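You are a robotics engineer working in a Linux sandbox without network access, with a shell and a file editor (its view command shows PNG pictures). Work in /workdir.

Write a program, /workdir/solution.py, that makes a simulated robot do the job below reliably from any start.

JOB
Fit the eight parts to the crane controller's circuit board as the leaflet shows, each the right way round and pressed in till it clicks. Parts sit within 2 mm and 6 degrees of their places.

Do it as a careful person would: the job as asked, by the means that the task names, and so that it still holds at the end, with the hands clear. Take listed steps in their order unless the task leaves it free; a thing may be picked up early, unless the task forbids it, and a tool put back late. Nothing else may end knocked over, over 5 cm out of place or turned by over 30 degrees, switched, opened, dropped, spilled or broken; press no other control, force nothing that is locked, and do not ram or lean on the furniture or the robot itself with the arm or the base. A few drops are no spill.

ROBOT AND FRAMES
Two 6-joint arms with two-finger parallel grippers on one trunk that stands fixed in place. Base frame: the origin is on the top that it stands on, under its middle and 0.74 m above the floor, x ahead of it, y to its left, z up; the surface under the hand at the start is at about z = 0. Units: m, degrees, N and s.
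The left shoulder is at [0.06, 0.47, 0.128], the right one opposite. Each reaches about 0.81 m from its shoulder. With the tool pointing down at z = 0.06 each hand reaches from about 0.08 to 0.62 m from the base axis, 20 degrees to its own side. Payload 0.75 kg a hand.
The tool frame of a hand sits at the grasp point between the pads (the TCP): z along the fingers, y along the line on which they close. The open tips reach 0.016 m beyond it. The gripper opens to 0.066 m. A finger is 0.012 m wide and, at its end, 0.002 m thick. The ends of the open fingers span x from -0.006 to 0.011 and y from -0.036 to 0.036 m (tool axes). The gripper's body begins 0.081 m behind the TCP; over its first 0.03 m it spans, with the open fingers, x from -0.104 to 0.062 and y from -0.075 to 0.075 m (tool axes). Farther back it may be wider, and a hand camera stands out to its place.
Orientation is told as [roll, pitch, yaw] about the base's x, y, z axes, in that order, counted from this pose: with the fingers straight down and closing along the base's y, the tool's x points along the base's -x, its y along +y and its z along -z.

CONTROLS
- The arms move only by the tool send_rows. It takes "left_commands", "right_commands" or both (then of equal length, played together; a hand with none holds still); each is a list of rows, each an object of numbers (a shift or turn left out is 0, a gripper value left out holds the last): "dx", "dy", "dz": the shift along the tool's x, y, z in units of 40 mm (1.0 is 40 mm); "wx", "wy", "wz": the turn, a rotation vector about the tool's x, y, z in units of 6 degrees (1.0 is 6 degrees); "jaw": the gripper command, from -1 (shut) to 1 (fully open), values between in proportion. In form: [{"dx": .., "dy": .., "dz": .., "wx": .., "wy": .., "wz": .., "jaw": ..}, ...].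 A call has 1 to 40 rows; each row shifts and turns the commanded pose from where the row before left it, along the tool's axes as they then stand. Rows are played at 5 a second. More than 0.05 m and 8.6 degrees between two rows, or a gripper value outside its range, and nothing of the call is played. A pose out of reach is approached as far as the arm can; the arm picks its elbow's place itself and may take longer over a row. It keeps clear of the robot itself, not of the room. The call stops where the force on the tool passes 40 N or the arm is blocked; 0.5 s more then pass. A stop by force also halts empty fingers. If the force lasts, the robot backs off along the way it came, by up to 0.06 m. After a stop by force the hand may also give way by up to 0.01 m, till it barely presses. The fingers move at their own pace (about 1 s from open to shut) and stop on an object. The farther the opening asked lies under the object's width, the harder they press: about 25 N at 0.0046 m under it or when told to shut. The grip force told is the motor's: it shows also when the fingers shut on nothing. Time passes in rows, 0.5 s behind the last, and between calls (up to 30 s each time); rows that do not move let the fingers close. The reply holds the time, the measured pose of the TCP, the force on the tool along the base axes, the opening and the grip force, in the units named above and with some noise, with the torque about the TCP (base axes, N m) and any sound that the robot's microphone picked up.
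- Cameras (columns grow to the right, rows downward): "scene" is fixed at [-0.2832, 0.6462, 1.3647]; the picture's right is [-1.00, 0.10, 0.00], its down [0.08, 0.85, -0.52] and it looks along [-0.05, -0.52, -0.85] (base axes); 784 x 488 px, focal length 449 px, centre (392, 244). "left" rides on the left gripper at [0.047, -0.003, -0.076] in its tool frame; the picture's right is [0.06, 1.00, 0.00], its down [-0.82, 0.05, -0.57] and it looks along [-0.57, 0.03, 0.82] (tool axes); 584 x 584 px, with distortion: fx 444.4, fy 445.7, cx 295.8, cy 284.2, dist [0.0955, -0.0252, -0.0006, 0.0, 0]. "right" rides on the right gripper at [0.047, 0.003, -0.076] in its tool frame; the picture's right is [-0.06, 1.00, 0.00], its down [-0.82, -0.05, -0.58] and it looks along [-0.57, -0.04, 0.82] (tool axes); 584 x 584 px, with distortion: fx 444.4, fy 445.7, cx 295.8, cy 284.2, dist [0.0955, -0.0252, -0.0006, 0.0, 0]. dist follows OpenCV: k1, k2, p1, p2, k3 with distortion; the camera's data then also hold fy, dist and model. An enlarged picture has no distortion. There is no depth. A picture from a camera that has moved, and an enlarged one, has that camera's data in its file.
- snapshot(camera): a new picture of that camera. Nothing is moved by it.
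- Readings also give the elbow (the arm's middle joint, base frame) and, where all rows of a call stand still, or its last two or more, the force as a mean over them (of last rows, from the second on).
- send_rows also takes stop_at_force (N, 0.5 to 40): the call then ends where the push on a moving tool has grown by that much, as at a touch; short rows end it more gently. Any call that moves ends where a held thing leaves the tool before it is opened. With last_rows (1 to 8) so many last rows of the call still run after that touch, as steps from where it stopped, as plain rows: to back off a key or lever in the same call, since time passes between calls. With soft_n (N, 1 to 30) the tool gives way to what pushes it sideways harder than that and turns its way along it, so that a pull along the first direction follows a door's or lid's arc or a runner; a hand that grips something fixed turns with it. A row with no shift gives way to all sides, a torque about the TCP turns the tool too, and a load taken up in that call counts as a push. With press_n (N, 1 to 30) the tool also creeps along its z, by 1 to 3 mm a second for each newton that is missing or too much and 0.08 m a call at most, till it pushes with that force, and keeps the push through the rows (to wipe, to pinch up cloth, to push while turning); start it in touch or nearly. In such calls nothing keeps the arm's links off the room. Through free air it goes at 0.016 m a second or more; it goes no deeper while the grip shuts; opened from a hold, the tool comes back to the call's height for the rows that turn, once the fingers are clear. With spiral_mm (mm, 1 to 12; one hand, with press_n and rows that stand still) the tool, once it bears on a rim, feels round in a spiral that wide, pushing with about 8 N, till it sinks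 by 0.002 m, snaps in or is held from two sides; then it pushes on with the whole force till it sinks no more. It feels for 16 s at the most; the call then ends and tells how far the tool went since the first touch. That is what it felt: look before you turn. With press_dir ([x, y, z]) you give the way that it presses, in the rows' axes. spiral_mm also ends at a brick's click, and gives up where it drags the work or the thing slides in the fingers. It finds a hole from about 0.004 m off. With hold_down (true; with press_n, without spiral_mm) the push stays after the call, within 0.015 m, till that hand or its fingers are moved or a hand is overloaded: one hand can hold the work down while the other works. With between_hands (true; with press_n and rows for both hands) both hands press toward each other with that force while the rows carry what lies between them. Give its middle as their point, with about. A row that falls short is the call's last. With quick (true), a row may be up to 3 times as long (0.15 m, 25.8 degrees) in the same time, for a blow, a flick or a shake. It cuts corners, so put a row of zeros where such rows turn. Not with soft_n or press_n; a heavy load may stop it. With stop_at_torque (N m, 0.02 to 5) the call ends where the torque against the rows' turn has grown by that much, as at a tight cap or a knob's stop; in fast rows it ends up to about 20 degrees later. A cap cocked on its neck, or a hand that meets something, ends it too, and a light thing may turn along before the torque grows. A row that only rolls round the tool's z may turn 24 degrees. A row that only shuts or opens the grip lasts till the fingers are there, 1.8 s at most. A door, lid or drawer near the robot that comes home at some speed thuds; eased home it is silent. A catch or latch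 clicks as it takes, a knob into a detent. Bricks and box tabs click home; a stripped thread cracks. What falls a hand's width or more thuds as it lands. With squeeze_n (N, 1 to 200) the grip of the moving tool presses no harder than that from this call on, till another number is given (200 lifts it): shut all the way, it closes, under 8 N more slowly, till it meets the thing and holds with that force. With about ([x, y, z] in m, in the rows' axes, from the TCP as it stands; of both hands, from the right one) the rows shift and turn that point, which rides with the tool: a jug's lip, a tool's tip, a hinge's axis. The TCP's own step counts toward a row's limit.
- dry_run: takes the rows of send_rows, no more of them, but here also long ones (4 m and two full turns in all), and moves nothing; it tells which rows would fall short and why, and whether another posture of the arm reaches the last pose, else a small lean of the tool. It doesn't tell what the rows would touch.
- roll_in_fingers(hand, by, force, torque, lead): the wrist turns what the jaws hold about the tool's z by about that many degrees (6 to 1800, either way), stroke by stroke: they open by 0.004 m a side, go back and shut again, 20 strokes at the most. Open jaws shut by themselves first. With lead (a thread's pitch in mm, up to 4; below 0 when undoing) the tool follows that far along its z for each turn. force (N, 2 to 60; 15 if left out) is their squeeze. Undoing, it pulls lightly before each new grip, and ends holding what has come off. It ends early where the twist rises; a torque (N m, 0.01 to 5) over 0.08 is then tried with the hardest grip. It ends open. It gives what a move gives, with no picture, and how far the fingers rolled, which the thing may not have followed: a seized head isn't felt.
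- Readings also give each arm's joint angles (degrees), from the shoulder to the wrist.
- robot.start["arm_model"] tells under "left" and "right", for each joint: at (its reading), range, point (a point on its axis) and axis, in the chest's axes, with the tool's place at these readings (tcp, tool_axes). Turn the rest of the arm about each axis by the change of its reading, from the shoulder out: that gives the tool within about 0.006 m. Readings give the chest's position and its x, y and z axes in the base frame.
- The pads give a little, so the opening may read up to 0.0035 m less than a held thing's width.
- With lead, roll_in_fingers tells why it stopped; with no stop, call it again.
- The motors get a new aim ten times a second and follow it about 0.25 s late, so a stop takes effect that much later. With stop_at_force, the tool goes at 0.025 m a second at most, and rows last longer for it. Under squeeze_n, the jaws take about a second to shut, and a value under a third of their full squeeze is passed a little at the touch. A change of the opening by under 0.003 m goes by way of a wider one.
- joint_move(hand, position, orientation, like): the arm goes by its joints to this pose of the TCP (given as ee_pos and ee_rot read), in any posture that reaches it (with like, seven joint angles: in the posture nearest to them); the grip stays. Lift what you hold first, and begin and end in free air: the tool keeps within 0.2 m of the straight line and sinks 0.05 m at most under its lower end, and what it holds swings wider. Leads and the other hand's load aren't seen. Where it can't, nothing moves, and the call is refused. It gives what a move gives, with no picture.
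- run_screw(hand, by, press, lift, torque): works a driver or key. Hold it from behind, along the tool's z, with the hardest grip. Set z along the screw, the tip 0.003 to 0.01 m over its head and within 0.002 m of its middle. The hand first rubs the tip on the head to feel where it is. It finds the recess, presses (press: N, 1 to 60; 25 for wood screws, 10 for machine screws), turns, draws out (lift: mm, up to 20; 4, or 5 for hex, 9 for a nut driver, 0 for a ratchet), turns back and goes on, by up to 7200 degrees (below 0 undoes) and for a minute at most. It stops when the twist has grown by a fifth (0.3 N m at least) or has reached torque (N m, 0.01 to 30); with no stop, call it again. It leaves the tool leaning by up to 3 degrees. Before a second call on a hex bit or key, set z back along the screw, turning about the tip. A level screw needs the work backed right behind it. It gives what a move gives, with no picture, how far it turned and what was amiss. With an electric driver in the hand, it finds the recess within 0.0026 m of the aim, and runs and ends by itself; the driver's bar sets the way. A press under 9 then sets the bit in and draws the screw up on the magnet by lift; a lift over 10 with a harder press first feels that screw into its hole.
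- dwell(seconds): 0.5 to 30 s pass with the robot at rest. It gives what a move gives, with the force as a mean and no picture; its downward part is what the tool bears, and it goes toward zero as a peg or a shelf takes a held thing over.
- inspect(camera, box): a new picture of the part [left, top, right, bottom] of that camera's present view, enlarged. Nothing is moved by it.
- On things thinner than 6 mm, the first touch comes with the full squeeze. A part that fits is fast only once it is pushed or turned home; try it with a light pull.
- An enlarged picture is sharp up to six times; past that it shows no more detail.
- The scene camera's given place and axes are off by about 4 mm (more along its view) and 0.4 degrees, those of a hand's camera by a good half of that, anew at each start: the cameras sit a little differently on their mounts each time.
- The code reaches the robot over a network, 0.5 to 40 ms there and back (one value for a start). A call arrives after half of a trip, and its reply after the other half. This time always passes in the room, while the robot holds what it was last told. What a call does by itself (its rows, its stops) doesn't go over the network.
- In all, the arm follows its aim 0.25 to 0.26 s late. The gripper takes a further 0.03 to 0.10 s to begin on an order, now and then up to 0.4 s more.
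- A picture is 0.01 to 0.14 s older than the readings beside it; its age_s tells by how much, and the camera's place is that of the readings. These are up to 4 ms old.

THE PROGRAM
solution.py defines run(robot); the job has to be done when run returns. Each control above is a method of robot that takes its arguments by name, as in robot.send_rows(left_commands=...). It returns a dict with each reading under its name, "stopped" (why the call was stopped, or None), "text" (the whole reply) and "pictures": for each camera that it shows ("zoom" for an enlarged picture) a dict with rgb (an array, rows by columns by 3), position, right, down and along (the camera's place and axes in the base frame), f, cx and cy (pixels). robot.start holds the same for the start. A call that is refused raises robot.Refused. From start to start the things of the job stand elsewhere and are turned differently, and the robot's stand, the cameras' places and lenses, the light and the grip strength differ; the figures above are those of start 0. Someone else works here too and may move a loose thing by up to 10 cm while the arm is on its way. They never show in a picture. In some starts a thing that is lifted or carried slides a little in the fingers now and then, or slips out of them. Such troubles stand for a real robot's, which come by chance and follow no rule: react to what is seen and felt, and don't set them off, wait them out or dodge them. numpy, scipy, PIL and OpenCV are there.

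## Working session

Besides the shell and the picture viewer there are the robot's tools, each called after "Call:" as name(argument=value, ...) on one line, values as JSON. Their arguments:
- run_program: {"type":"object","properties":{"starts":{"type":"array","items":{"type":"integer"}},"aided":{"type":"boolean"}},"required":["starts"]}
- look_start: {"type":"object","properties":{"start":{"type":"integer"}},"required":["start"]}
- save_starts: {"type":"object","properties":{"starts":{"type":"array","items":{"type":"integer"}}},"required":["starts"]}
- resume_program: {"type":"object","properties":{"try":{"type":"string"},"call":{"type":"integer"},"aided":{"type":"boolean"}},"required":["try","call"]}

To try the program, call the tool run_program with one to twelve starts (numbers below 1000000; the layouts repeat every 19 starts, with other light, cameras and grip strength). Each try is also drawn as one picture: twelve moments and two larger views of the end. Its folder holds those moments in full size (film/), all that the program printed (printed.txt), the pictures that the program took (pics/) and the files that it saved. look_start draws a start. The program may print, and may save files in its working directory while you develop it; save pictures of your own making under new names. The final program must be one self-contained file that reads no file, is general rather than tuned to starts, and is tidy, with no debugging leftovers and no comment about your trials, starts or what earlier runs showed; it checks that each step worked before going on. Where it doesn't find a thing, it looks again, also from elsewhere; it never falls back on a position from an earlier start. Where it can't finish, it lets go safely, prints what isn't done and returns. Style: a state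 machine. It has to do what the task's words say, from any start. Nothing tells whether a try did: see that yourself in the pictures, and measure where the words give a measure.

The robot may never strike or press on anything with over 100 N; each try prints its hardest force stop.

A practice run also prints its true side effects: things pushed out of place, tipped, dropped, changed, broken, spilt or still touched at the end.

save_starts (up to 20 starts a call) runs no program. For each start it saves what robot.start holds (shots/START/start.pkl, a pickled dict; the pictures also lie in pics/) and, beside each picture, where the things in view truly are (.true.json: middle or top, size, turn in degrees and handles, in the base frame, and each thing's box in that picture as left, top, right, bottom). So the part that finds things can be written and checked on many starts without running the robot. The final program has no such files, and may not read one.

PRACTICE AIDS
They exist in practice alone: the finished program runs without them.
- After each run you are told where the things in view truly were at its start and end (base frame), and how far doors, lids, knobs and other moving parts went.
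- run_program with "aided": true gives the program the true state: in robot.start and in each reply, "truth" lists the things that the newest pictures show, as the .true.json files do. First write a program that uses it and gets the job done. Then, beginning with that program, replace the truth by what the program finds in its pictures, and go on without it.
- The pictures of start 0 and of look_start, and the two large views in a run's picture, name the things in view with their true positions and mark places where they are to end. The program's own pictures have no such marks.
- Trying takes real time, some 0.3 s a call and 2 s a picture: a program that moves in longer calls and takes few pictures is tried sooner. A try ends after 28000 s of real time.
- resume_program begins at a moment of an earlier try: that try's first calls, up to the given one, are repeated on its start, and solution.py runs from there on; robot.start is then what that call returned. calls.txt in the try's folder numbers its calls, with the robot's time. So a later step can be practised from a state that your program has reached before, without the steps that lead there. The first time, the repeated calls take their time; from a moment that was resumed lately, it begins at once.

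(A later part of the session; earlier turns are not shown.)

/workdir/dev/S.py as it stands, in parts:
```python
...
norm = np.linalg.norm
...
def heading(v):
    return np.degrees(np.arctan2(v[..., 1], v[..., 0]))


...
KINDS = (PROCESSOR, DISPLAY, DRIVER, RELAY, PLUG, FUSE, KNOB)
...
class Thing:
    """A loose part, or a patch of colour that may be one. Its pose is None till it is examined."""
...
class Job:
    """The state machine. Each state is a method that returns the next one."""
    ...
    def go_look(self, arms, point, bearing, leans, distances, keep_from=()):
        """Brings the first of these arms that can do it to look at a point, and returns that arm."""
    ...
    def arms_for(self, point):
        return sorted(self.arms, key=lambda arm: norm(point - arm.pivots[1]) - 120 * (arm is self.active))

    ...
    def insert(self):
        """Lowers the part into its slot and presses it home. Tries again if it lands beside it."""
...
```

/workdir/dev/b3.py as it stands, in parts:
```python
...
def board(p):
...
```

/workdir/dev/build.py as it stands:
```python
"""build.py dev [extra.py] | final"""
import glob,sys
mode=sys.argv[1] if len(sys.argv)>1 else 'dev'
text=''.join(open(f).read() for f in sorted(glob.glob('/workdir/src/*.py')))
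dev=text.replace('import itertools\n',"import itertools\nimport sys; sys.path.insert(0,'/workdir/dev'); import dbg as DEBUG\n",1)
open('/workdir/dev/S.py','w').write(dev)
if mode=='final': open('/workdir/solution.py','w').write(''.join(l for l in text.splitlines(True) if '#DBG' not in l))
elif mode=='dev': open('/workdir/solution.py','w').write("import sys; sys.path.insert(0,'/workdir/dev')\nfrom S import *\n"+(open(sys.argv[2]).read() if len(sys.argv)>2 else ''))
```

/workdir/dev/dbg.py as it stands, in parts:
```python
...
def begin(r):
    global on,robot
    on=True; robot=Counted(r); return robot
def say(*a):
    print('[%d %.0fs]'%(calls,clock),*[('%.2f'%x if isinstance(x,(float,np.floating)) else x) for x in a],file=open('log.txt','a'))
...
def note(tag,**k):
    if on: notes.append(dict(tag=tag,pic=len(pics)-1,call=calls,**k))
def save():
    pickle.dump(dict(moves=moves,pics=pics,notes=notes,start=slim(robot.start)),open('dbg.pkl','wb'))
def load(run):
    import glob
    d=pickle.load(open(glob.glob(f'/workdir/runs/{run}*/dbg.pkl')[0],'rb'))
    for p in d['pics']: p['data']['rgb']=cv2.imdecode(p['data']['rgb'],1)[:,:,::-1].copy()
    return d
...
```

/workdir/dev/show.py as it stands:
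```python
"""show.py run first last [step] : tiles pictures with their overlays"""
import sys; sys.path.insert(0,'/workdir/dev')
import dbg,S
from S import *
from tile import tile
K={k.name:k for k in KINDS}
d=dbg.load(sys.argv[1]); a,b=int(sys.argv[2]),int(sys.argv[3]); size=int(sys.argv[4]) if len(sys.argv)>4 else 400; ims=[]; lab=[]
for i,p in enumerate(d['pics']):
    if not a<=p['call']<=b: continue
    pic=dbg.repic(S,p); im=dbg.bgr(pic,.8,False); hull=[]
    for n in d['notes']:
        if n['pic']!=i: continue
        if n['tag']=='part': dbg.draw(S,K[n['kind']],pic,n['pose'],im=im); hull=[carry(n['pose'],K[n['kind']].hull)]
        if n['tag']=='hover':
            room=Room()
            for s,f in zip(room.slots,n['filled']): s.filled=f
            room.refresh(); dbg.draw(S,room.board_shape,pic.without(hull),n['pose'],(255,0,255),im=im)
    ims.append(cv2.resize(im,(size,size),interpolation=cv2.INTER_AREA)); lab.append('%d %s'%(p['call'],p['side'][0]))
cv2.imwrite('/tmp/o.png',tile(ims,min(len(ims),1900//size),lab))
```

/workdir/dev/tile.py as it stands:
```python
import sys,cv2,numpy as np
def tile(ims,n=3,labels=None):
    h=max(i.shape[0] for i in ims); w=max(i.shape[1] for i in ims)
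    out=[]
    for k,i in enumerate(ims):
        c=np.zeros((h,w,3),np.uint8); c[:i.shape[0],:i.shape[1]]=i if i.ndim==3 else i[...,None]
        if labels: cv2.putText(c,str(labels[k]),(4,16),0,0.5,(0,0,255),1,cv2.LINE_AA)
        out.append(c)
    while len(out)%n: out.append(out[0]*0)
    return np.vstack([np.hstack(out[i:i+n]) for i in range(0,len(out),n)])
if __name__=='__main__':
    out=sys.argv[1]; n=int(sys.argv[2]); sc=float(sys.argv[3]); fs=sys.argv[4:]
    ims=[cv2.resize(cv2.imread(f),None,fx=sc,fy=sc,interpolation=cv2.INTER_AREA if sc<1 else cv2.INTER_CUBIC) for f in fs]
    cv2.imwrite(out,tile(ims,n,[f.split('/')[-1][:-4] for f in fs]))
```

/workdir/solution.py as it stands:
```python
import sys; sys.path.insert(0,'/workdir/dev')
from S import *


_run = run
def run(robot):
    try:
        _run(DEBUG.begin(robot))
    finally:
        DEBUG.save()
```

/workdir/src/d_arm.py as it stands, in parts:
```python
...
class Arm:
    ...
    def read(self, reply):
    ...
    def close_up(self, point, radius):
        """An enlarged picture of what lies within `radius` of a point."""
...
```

```bash
cd /workdir; python dev/build.py lib; python dev/show.py 012_start13 56 100 316
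```

```text
(no output)
```

View /tmp/o.png

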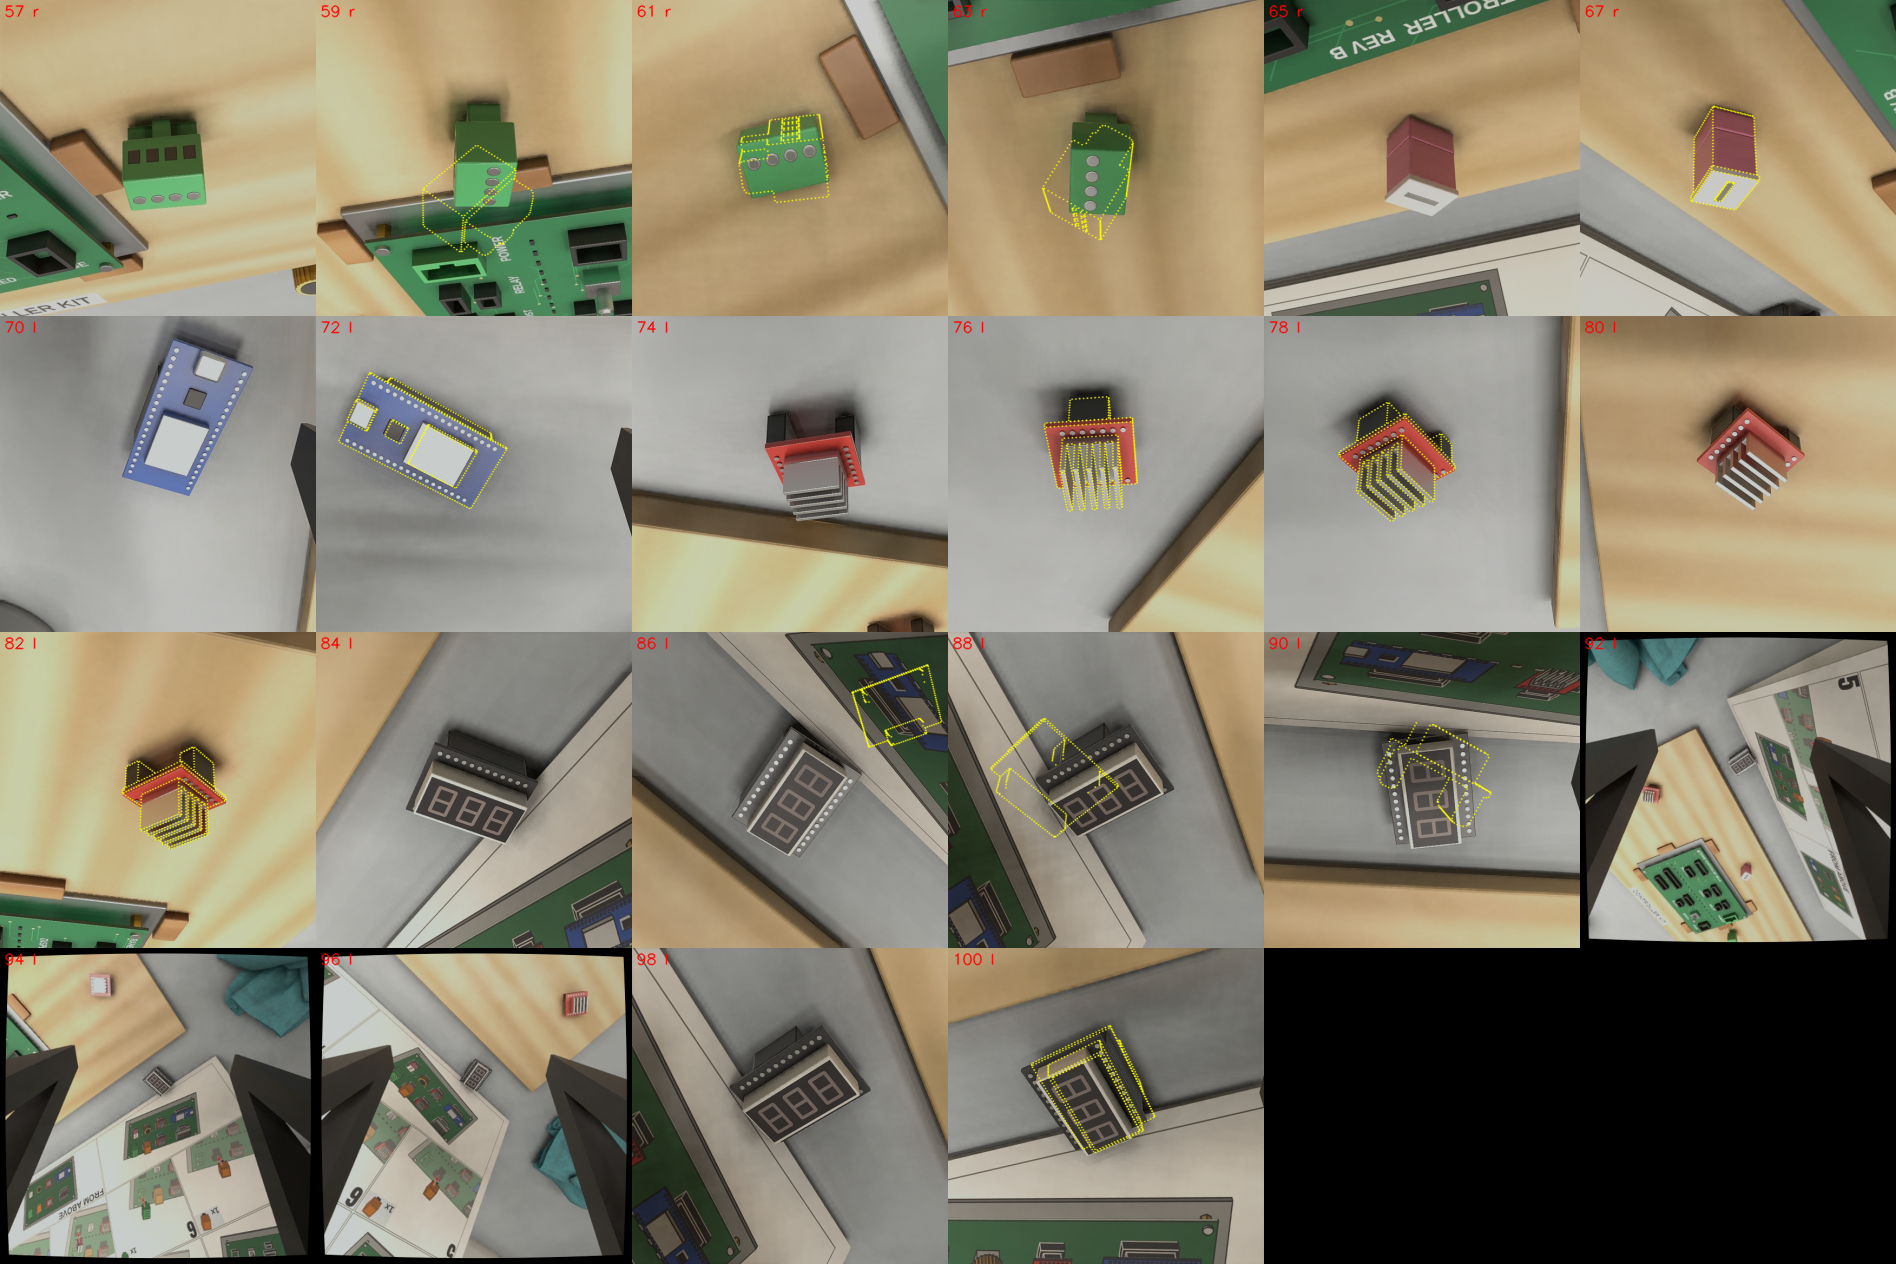

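```bash
cd /workdir; python dev/show.py 012_start13 101 172 380; python - <<'E'
import sys; sys.path.insert(0,'dev')
import dbg,numpy as np
d=dbg.load('012_start13')
for m in d['moves']:
    if 280<=m['call']<=286 or 140<m['call']<157: print(m['call'],m['side'],m['n'],'cmd',m['cmd'].round(1),'q',m['q'].round(1),m['r'][m['side']+'_ee_pos'],m['r'][m['side']+'_ft_force'], m['r']['text'][:200] if m['call'] in(282,283,284) else '')
E
```

```text
141 left 22 cmd [ 37.7  28.3  78.9   1.5  64.3 -47.3] q [ 38.1  30.1  79.    1.3  64.4 -47.1] [0.457, 0.1532, 0.0607] [7.4, -6.9, -1.1] 
143 left 1 cmd [ 37.   24.5  85.6   3.5  58.3 -45.5] q [ 37.4  26.8  85.3   3.1  58.8 -45.8] [0.4498, 0.16, 0.0593] [8.7, -7.0, -2.3] 
144 left 4 cmd [ 37.   25.7  85.6   3.5  58.8 -45.8] q [ 37.4  26.7  85.7   3.1  58.9 -45.7] [0.4483, 0.1611, 0.0582] [3.0, -3.4, 1.4] 
145 left 4 cmd [ 37.   25.6  85.7   3.8  58.8 -45.7] q [ 37.3  26.7  86.3   3.6  58.5 -45.7] [0.4465, 0.162, 0.0553] [4.5, -4.2, -0.3] 
146 left 4 cmd [ 37.3  25.5  85.2   3.6  58.4 -45.7] q [ 37.3  26.7  85.6   3.5  58.4 -45.7] [0.4499, 0.1601, 0.0589] [5.0, -3.4, 0.5] 
147 left 4 cmd [ 37.3  25.6  85.4   3.5  58.4 -45.7] q [ 37.3  26.6  85.4   3.3  58.5 -45.7] [0.4508, 0.1602, 0.0603] [2.2, -2.7, 1.1] 
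148 left 4 cmd [ 37.3  25.5  85.7   3.3  58.5 -45.7] q [ 37.3  26.7  85.7   3.1  58.5 -45.7] [0.4497, 0.1615, 0.0581] [5.1, -2.0, 1.2] 
149 left 4 cmd [ 37.3  25.6  85.1   3.7  58.5 -45.7] q [ 37.3  26.7  85.8   3.1  58.6 -45.7] [0.4493, 0.1615, 0.0579] [1.9, -0.3, -0.1] 
150 left 4 cmd [ 37.3  29.1  85.1   3.2  54.2 -45.7] q [ 37.3  29.9  85.7   3.2  54.3 -45.8] [0.4576, 0.1558, 0.0324] [-1.5, 0.2, 2.4] 
151 left 3 cmd [ 37.3  24.5  85.1   3.4  58.5 -45.9] q [ 37.3  26.6  85.8   3.1  58.4 -45.6] [0.4499, 0.1615, 0.0585] [4.1, -2.3, -3.4] 
152 left 4 cmd [ 37.3  25.5  85.1   3.5  58.4 -45.6] q [ 37.3  26.6  85.8   3.2  58.3 -45.5] [0.4499, 0.1607, 0.059] [-0.7, 0.2, 0.3] 
153 left 4 cmd [ 37.3  28.9  85.1   3.2  54.3 -45.5] q [ 37.3  29.6  85.7   3.2  54.6 -45.5] [0.457, 0.1559, 0.0344] [-5.0, 3.8, 1.4] 
154 left 1 cmd [ 37.3  28.9  85.1   3.2  54.3 -45.5] q [ 37.8  29.5  85.6   3.3  54.5 -45.4] [0.4553, 0.1517, 0.036] [-6.0, 3.0, 2.1] 
155 left 6 cmd [ 37.8  25.3  81.6   3.   60.  -44.9] q [ 37.8  27.5  82.5   3.1  60.2 -45.4] [0.4549, 0.1515, 0.0675] [0.9, 0.4, -3.8] 
280 right 8 cmd [ 49.1 -36.1 116.9  -8.4  98.9 -83.1] q [ 48.6 -35.2 116.9  -8.4  98.8 -82.6] [0.1945, -0.3611, 0.2533] [3.8, 2.7, 4.7] 
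282 right 18 cmd [ 26.  -39.4 118.8   2.   98.8  26.3] q [ 26.4 -38.9 118.9   1.9  98.7  25.8] [0.1988, -0.3938, 0.2516] [2.8, 2.2, 4.2] time: 530.0
left_ee_pos: [0.1976, 0.4039, 0.2501]
left_ee_rot: [1.4, -0.4, -2.5]
left_ft_force: [1.3, -1.9, 1.7]
left_moment: [-0.06, -0.02, 0.11]
left_gripper_width: 0.0659
left_grip_force: 0.1
left_
283 left 8 cmd [103.5 -24.5 147.9 -10.8  70.3 145.4] q [ 94.7 -26.2 144.8  -9.6  73.6 131.8] [0.0801, 0.3247, 0.0869] [1.9, -1.7, 2.9] time: 531.9
left_ee_pos: [0.0801, 0.3247, 0.0869]
left_ee_rot: [3.8, -14.7, 33.0]
left_ft_force: [1.9, -1.7, 2.9]
left_moment: [0.09, 0.06, -0.07]
left_gripper_width: 0.0659
left_grip_force: 0.0
left_
284 left 6 cmd [ 96.  -30.1 137.6  -9.1  83.  131.3] q [ 96.1 -29.2 139.1  -9.3  82.7 131.9] [0.0764, 0.3225, 0.1243] [1.2, 0.0, -4.1] time: 533.6
left_ee_pos: [0.0764, 0.3225, 0.1243]
left_ee_rot: [3.7, -15.1, 33.1]
left_ft_force: [1.2, 0.0, -4.1]
left_moment: [-0.08, -0.05, 0.06]
left_gripper_width: 0.0659
left_grip_force: 0.1
left
285 left 3 cmd [103.5 -24.5 147.9 -10.8  70.3 145.4] q [100.2 -26.8 143.9 -10.1  76.1 138.9] [0.0686, 0.3252, 0.0944] [1.0, -1.7, 4.1] 
286 left 2 cmd [103.5 -24.5 147.9 -10.8  70.3 145.4] q [100.2 -26.7 143.9 -10.1  76.  139. ] [0.0686, 0.3251, 0.0939] [1.4, -0.9, 2.8] 
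```

View /tmp/o.png

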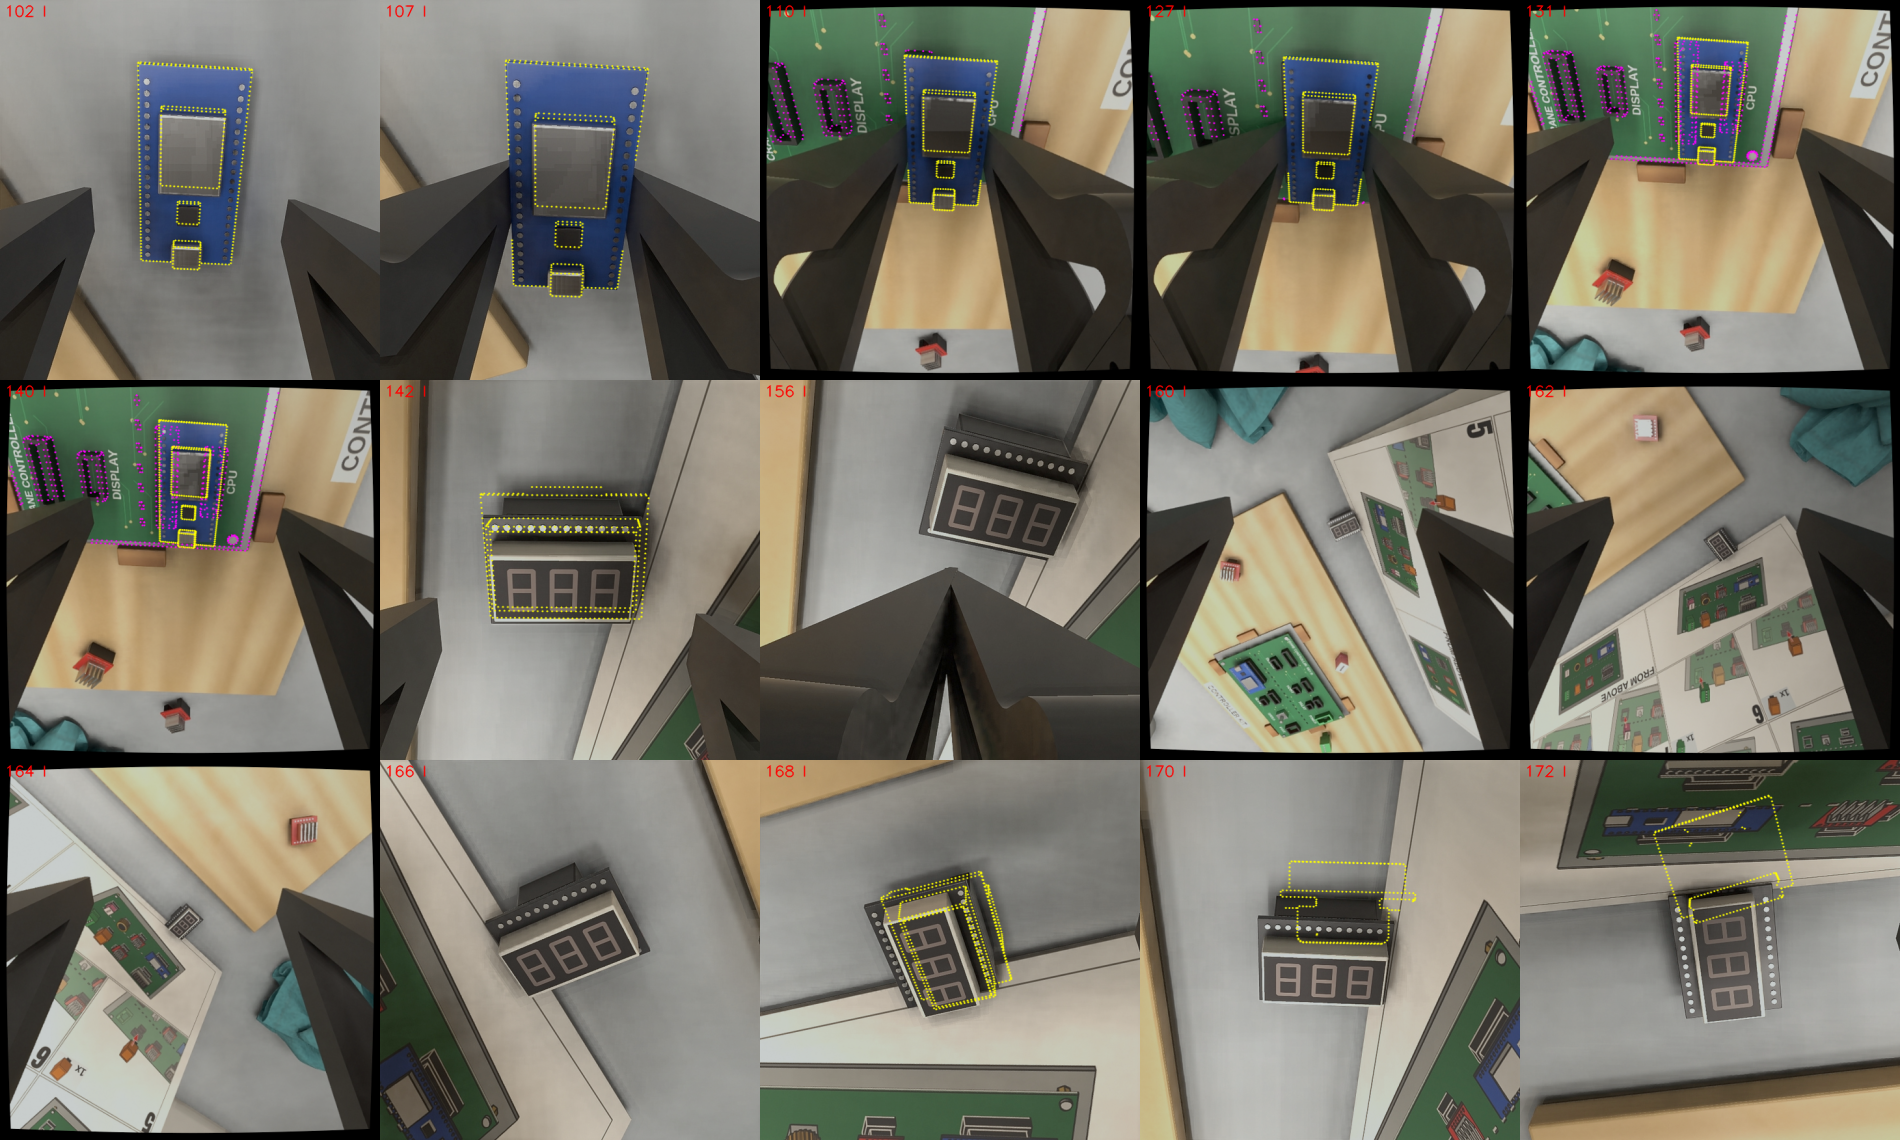

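```bash
cd /workdir; cat > dev/x_data.py <<'E'


def run(robot):
    robot = DEBUG.begin(robot)
    try:
        job = Job(robot)
        state = job.start
        while state != job.take_stock:
            state = state()
        DEBUG.note("room", board=job.room.board, leaflet=job.room.leaflet, cloths=job.room.cloths, errors=[a.errors for a in job.arms])
        known = {}
        def update():
            for p in DEBUG.pics:
                for t in p["truth"] or []:
                    if "tilt" in t and t["size"][0] < .06:
                        known[t["name"]] = t
        update()
        DEBUG.say(list(known))
        rng = np.random.default_rng(int(job.room.board[0, 3] * 1000))
        def kind_of(name):
            return next(k for k in KINDS if k.name[:5] == name[:5])
        job.room.things = [Thing(kind_of(n), np.array(t["centre"]) * 1000) for n, t in known.items()]
        for name in sorted(known, key=lambda n: known[n]["centre"][1]):
            bearings, first = [], len(DEBUG.pics)
            point = np.array(known[name]["centre"]) * 1000 + np.r_[rng.normal(0, 5, 2), 0]
            arms = job.arms_for(point)
            for k in range(3):
                try:
                    arm = job.go_look(arms, point, None, (15, 5, 25, -10), (170, 200, 150) if k < 2 else (125, 140, 170), bearings)
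                except Trouble as e:
                    DEBUG.say("TROUBLE", e)
                    arm = job.active
                if arm is None:
                    break
                arms = [arm]
                p = arm.close_up(point, kind_of(name).radius + 28)
                bearings.append(heading(p.camera[:3, 2]))
            update()
            DEBUG.note("views", name=name, pics=list(range(first, len(DEBUG.pics))), point=point, true=known[name])
    finally:
        DEBUG.save()
E
python dev/build.py dev dev/x_data.py; python - <<'E'
import sys; sys.path.insert(0,'/workdir/dev')
import dbg
d=dbg.load('012_start13')
for t in d['pics'][5]['truth']: print(t)
E
rm -rf runs/00[2-7]_*/pics runs/00[2-7]_*/film
```

```text
{'name': 'display module', 'centre': [0.459, 0.148, 0.01], 'size': [0.034, 0.026, 0.02], 'yaw': 10.0, 'tilt': 0, 'foot_top_z': [0.0, 0.02]}
{'name': 'motor driver', 'centre': [0.264, 0.258, 0.012], 'size': [0.022, 0.022, 0.024], 'yaw': 119.0, 'tilt': 0, 'foot_top_z': [0.0, 0.024]}
{'name': 'motor driver', 'centre': [0.327, 0.164, 0.026], 'size': [0.022, 0.022, 0.024], 'yaw': 142.0, 'tilt': 0, 'foot_top_z': [0.014, 0.038]}
{'name': 'relay', 'centre': [0.192, -0.303, 0.014], 'size': [0.017, 0.021, 0.027], 'yaw': 40.0, 'tilt': 0, 'foot_top_z': [0.0, 0.027]}
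{'name': 'terminal plug', 'centre': [0.291, -0.166, 0.025], 'size': [0.016, 0.022, 0.022], 'yaw': -16.0, 'tilt': 0, 'foot_top_z': [0.014, 0.036]}
{'name': 'cartridge fuse', 'centre': [0.386, -0.022, 0.025], 'size': [0.013, 0.016, 0.022], 'yaw': 124.0, 'tilt': 0, 'foot_top_z': [0.014, 0.036]}
{'name': 'controller circuit board', 'centre': [0.288, -0.035, 0.028], 'size': [0.196, 0.124, 0.029], 'yaw': -90.0, 'tilt': 0, 'foot_top_z': [0.014, 0.042]}
{'name': 'circuit kit board', 'centre': [0.3, -0.035, 0.009], 'size': [0.5, 0.25, 0.018], 'yaw': -90.0, 'tilt': 0, 'foot_top_z': [0.0, 0.019]}
{'name': 'teal club t-shirt', 'centre': [0.401, 0.381, 0.038], 'corners': [[0.299, 0.452, 0.007], [0.422, 0.271, 0.011], [0.5, 0.31, 0.009], [0.377, 0.478, 0.007]], 'top_z': 0.137, 'own_corners': [[0.319, 0.394, 0.002], [0.411, 0.408, 0.002], [0.42, 0.281, 0.001], [0.345, 0.457, 0.002]], 'lies_open': 0.16, 'neck': [0.491, 0.322, 0.001]}
{'name': 'circuit leaflet', 'centre': [0.571, 0.019, 0.133], 'size': [0.42, 0.193, 0.265], 'yaw': -90.0, 'tilt': 0, 'foot_top_z': [0.0, 0.265]}
```

```bash
cd /workdir; python - <<'E'
s=open('dev/x_data.py').read()
s=s.replace('''                        known[t["name"]] = t
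''','''                        key = t["name"]
                        if key.startswith("motor") and key in known and norm(np.subtract(known[key]["centre"], t["centre"])) > .015:
                            if key + "2" not in known or norm(np.subtract(known[key + "2"]["centre"], t["centre"])) < norm(np.subtract(known[key]["centre"], t["centre"])):
                                key += "2"
                        known[key] = t
''')
open('dev/x_data.py','w').write(s)
E
python dev/build.py dev dev/x_data.py
```

```text
(no output)
```

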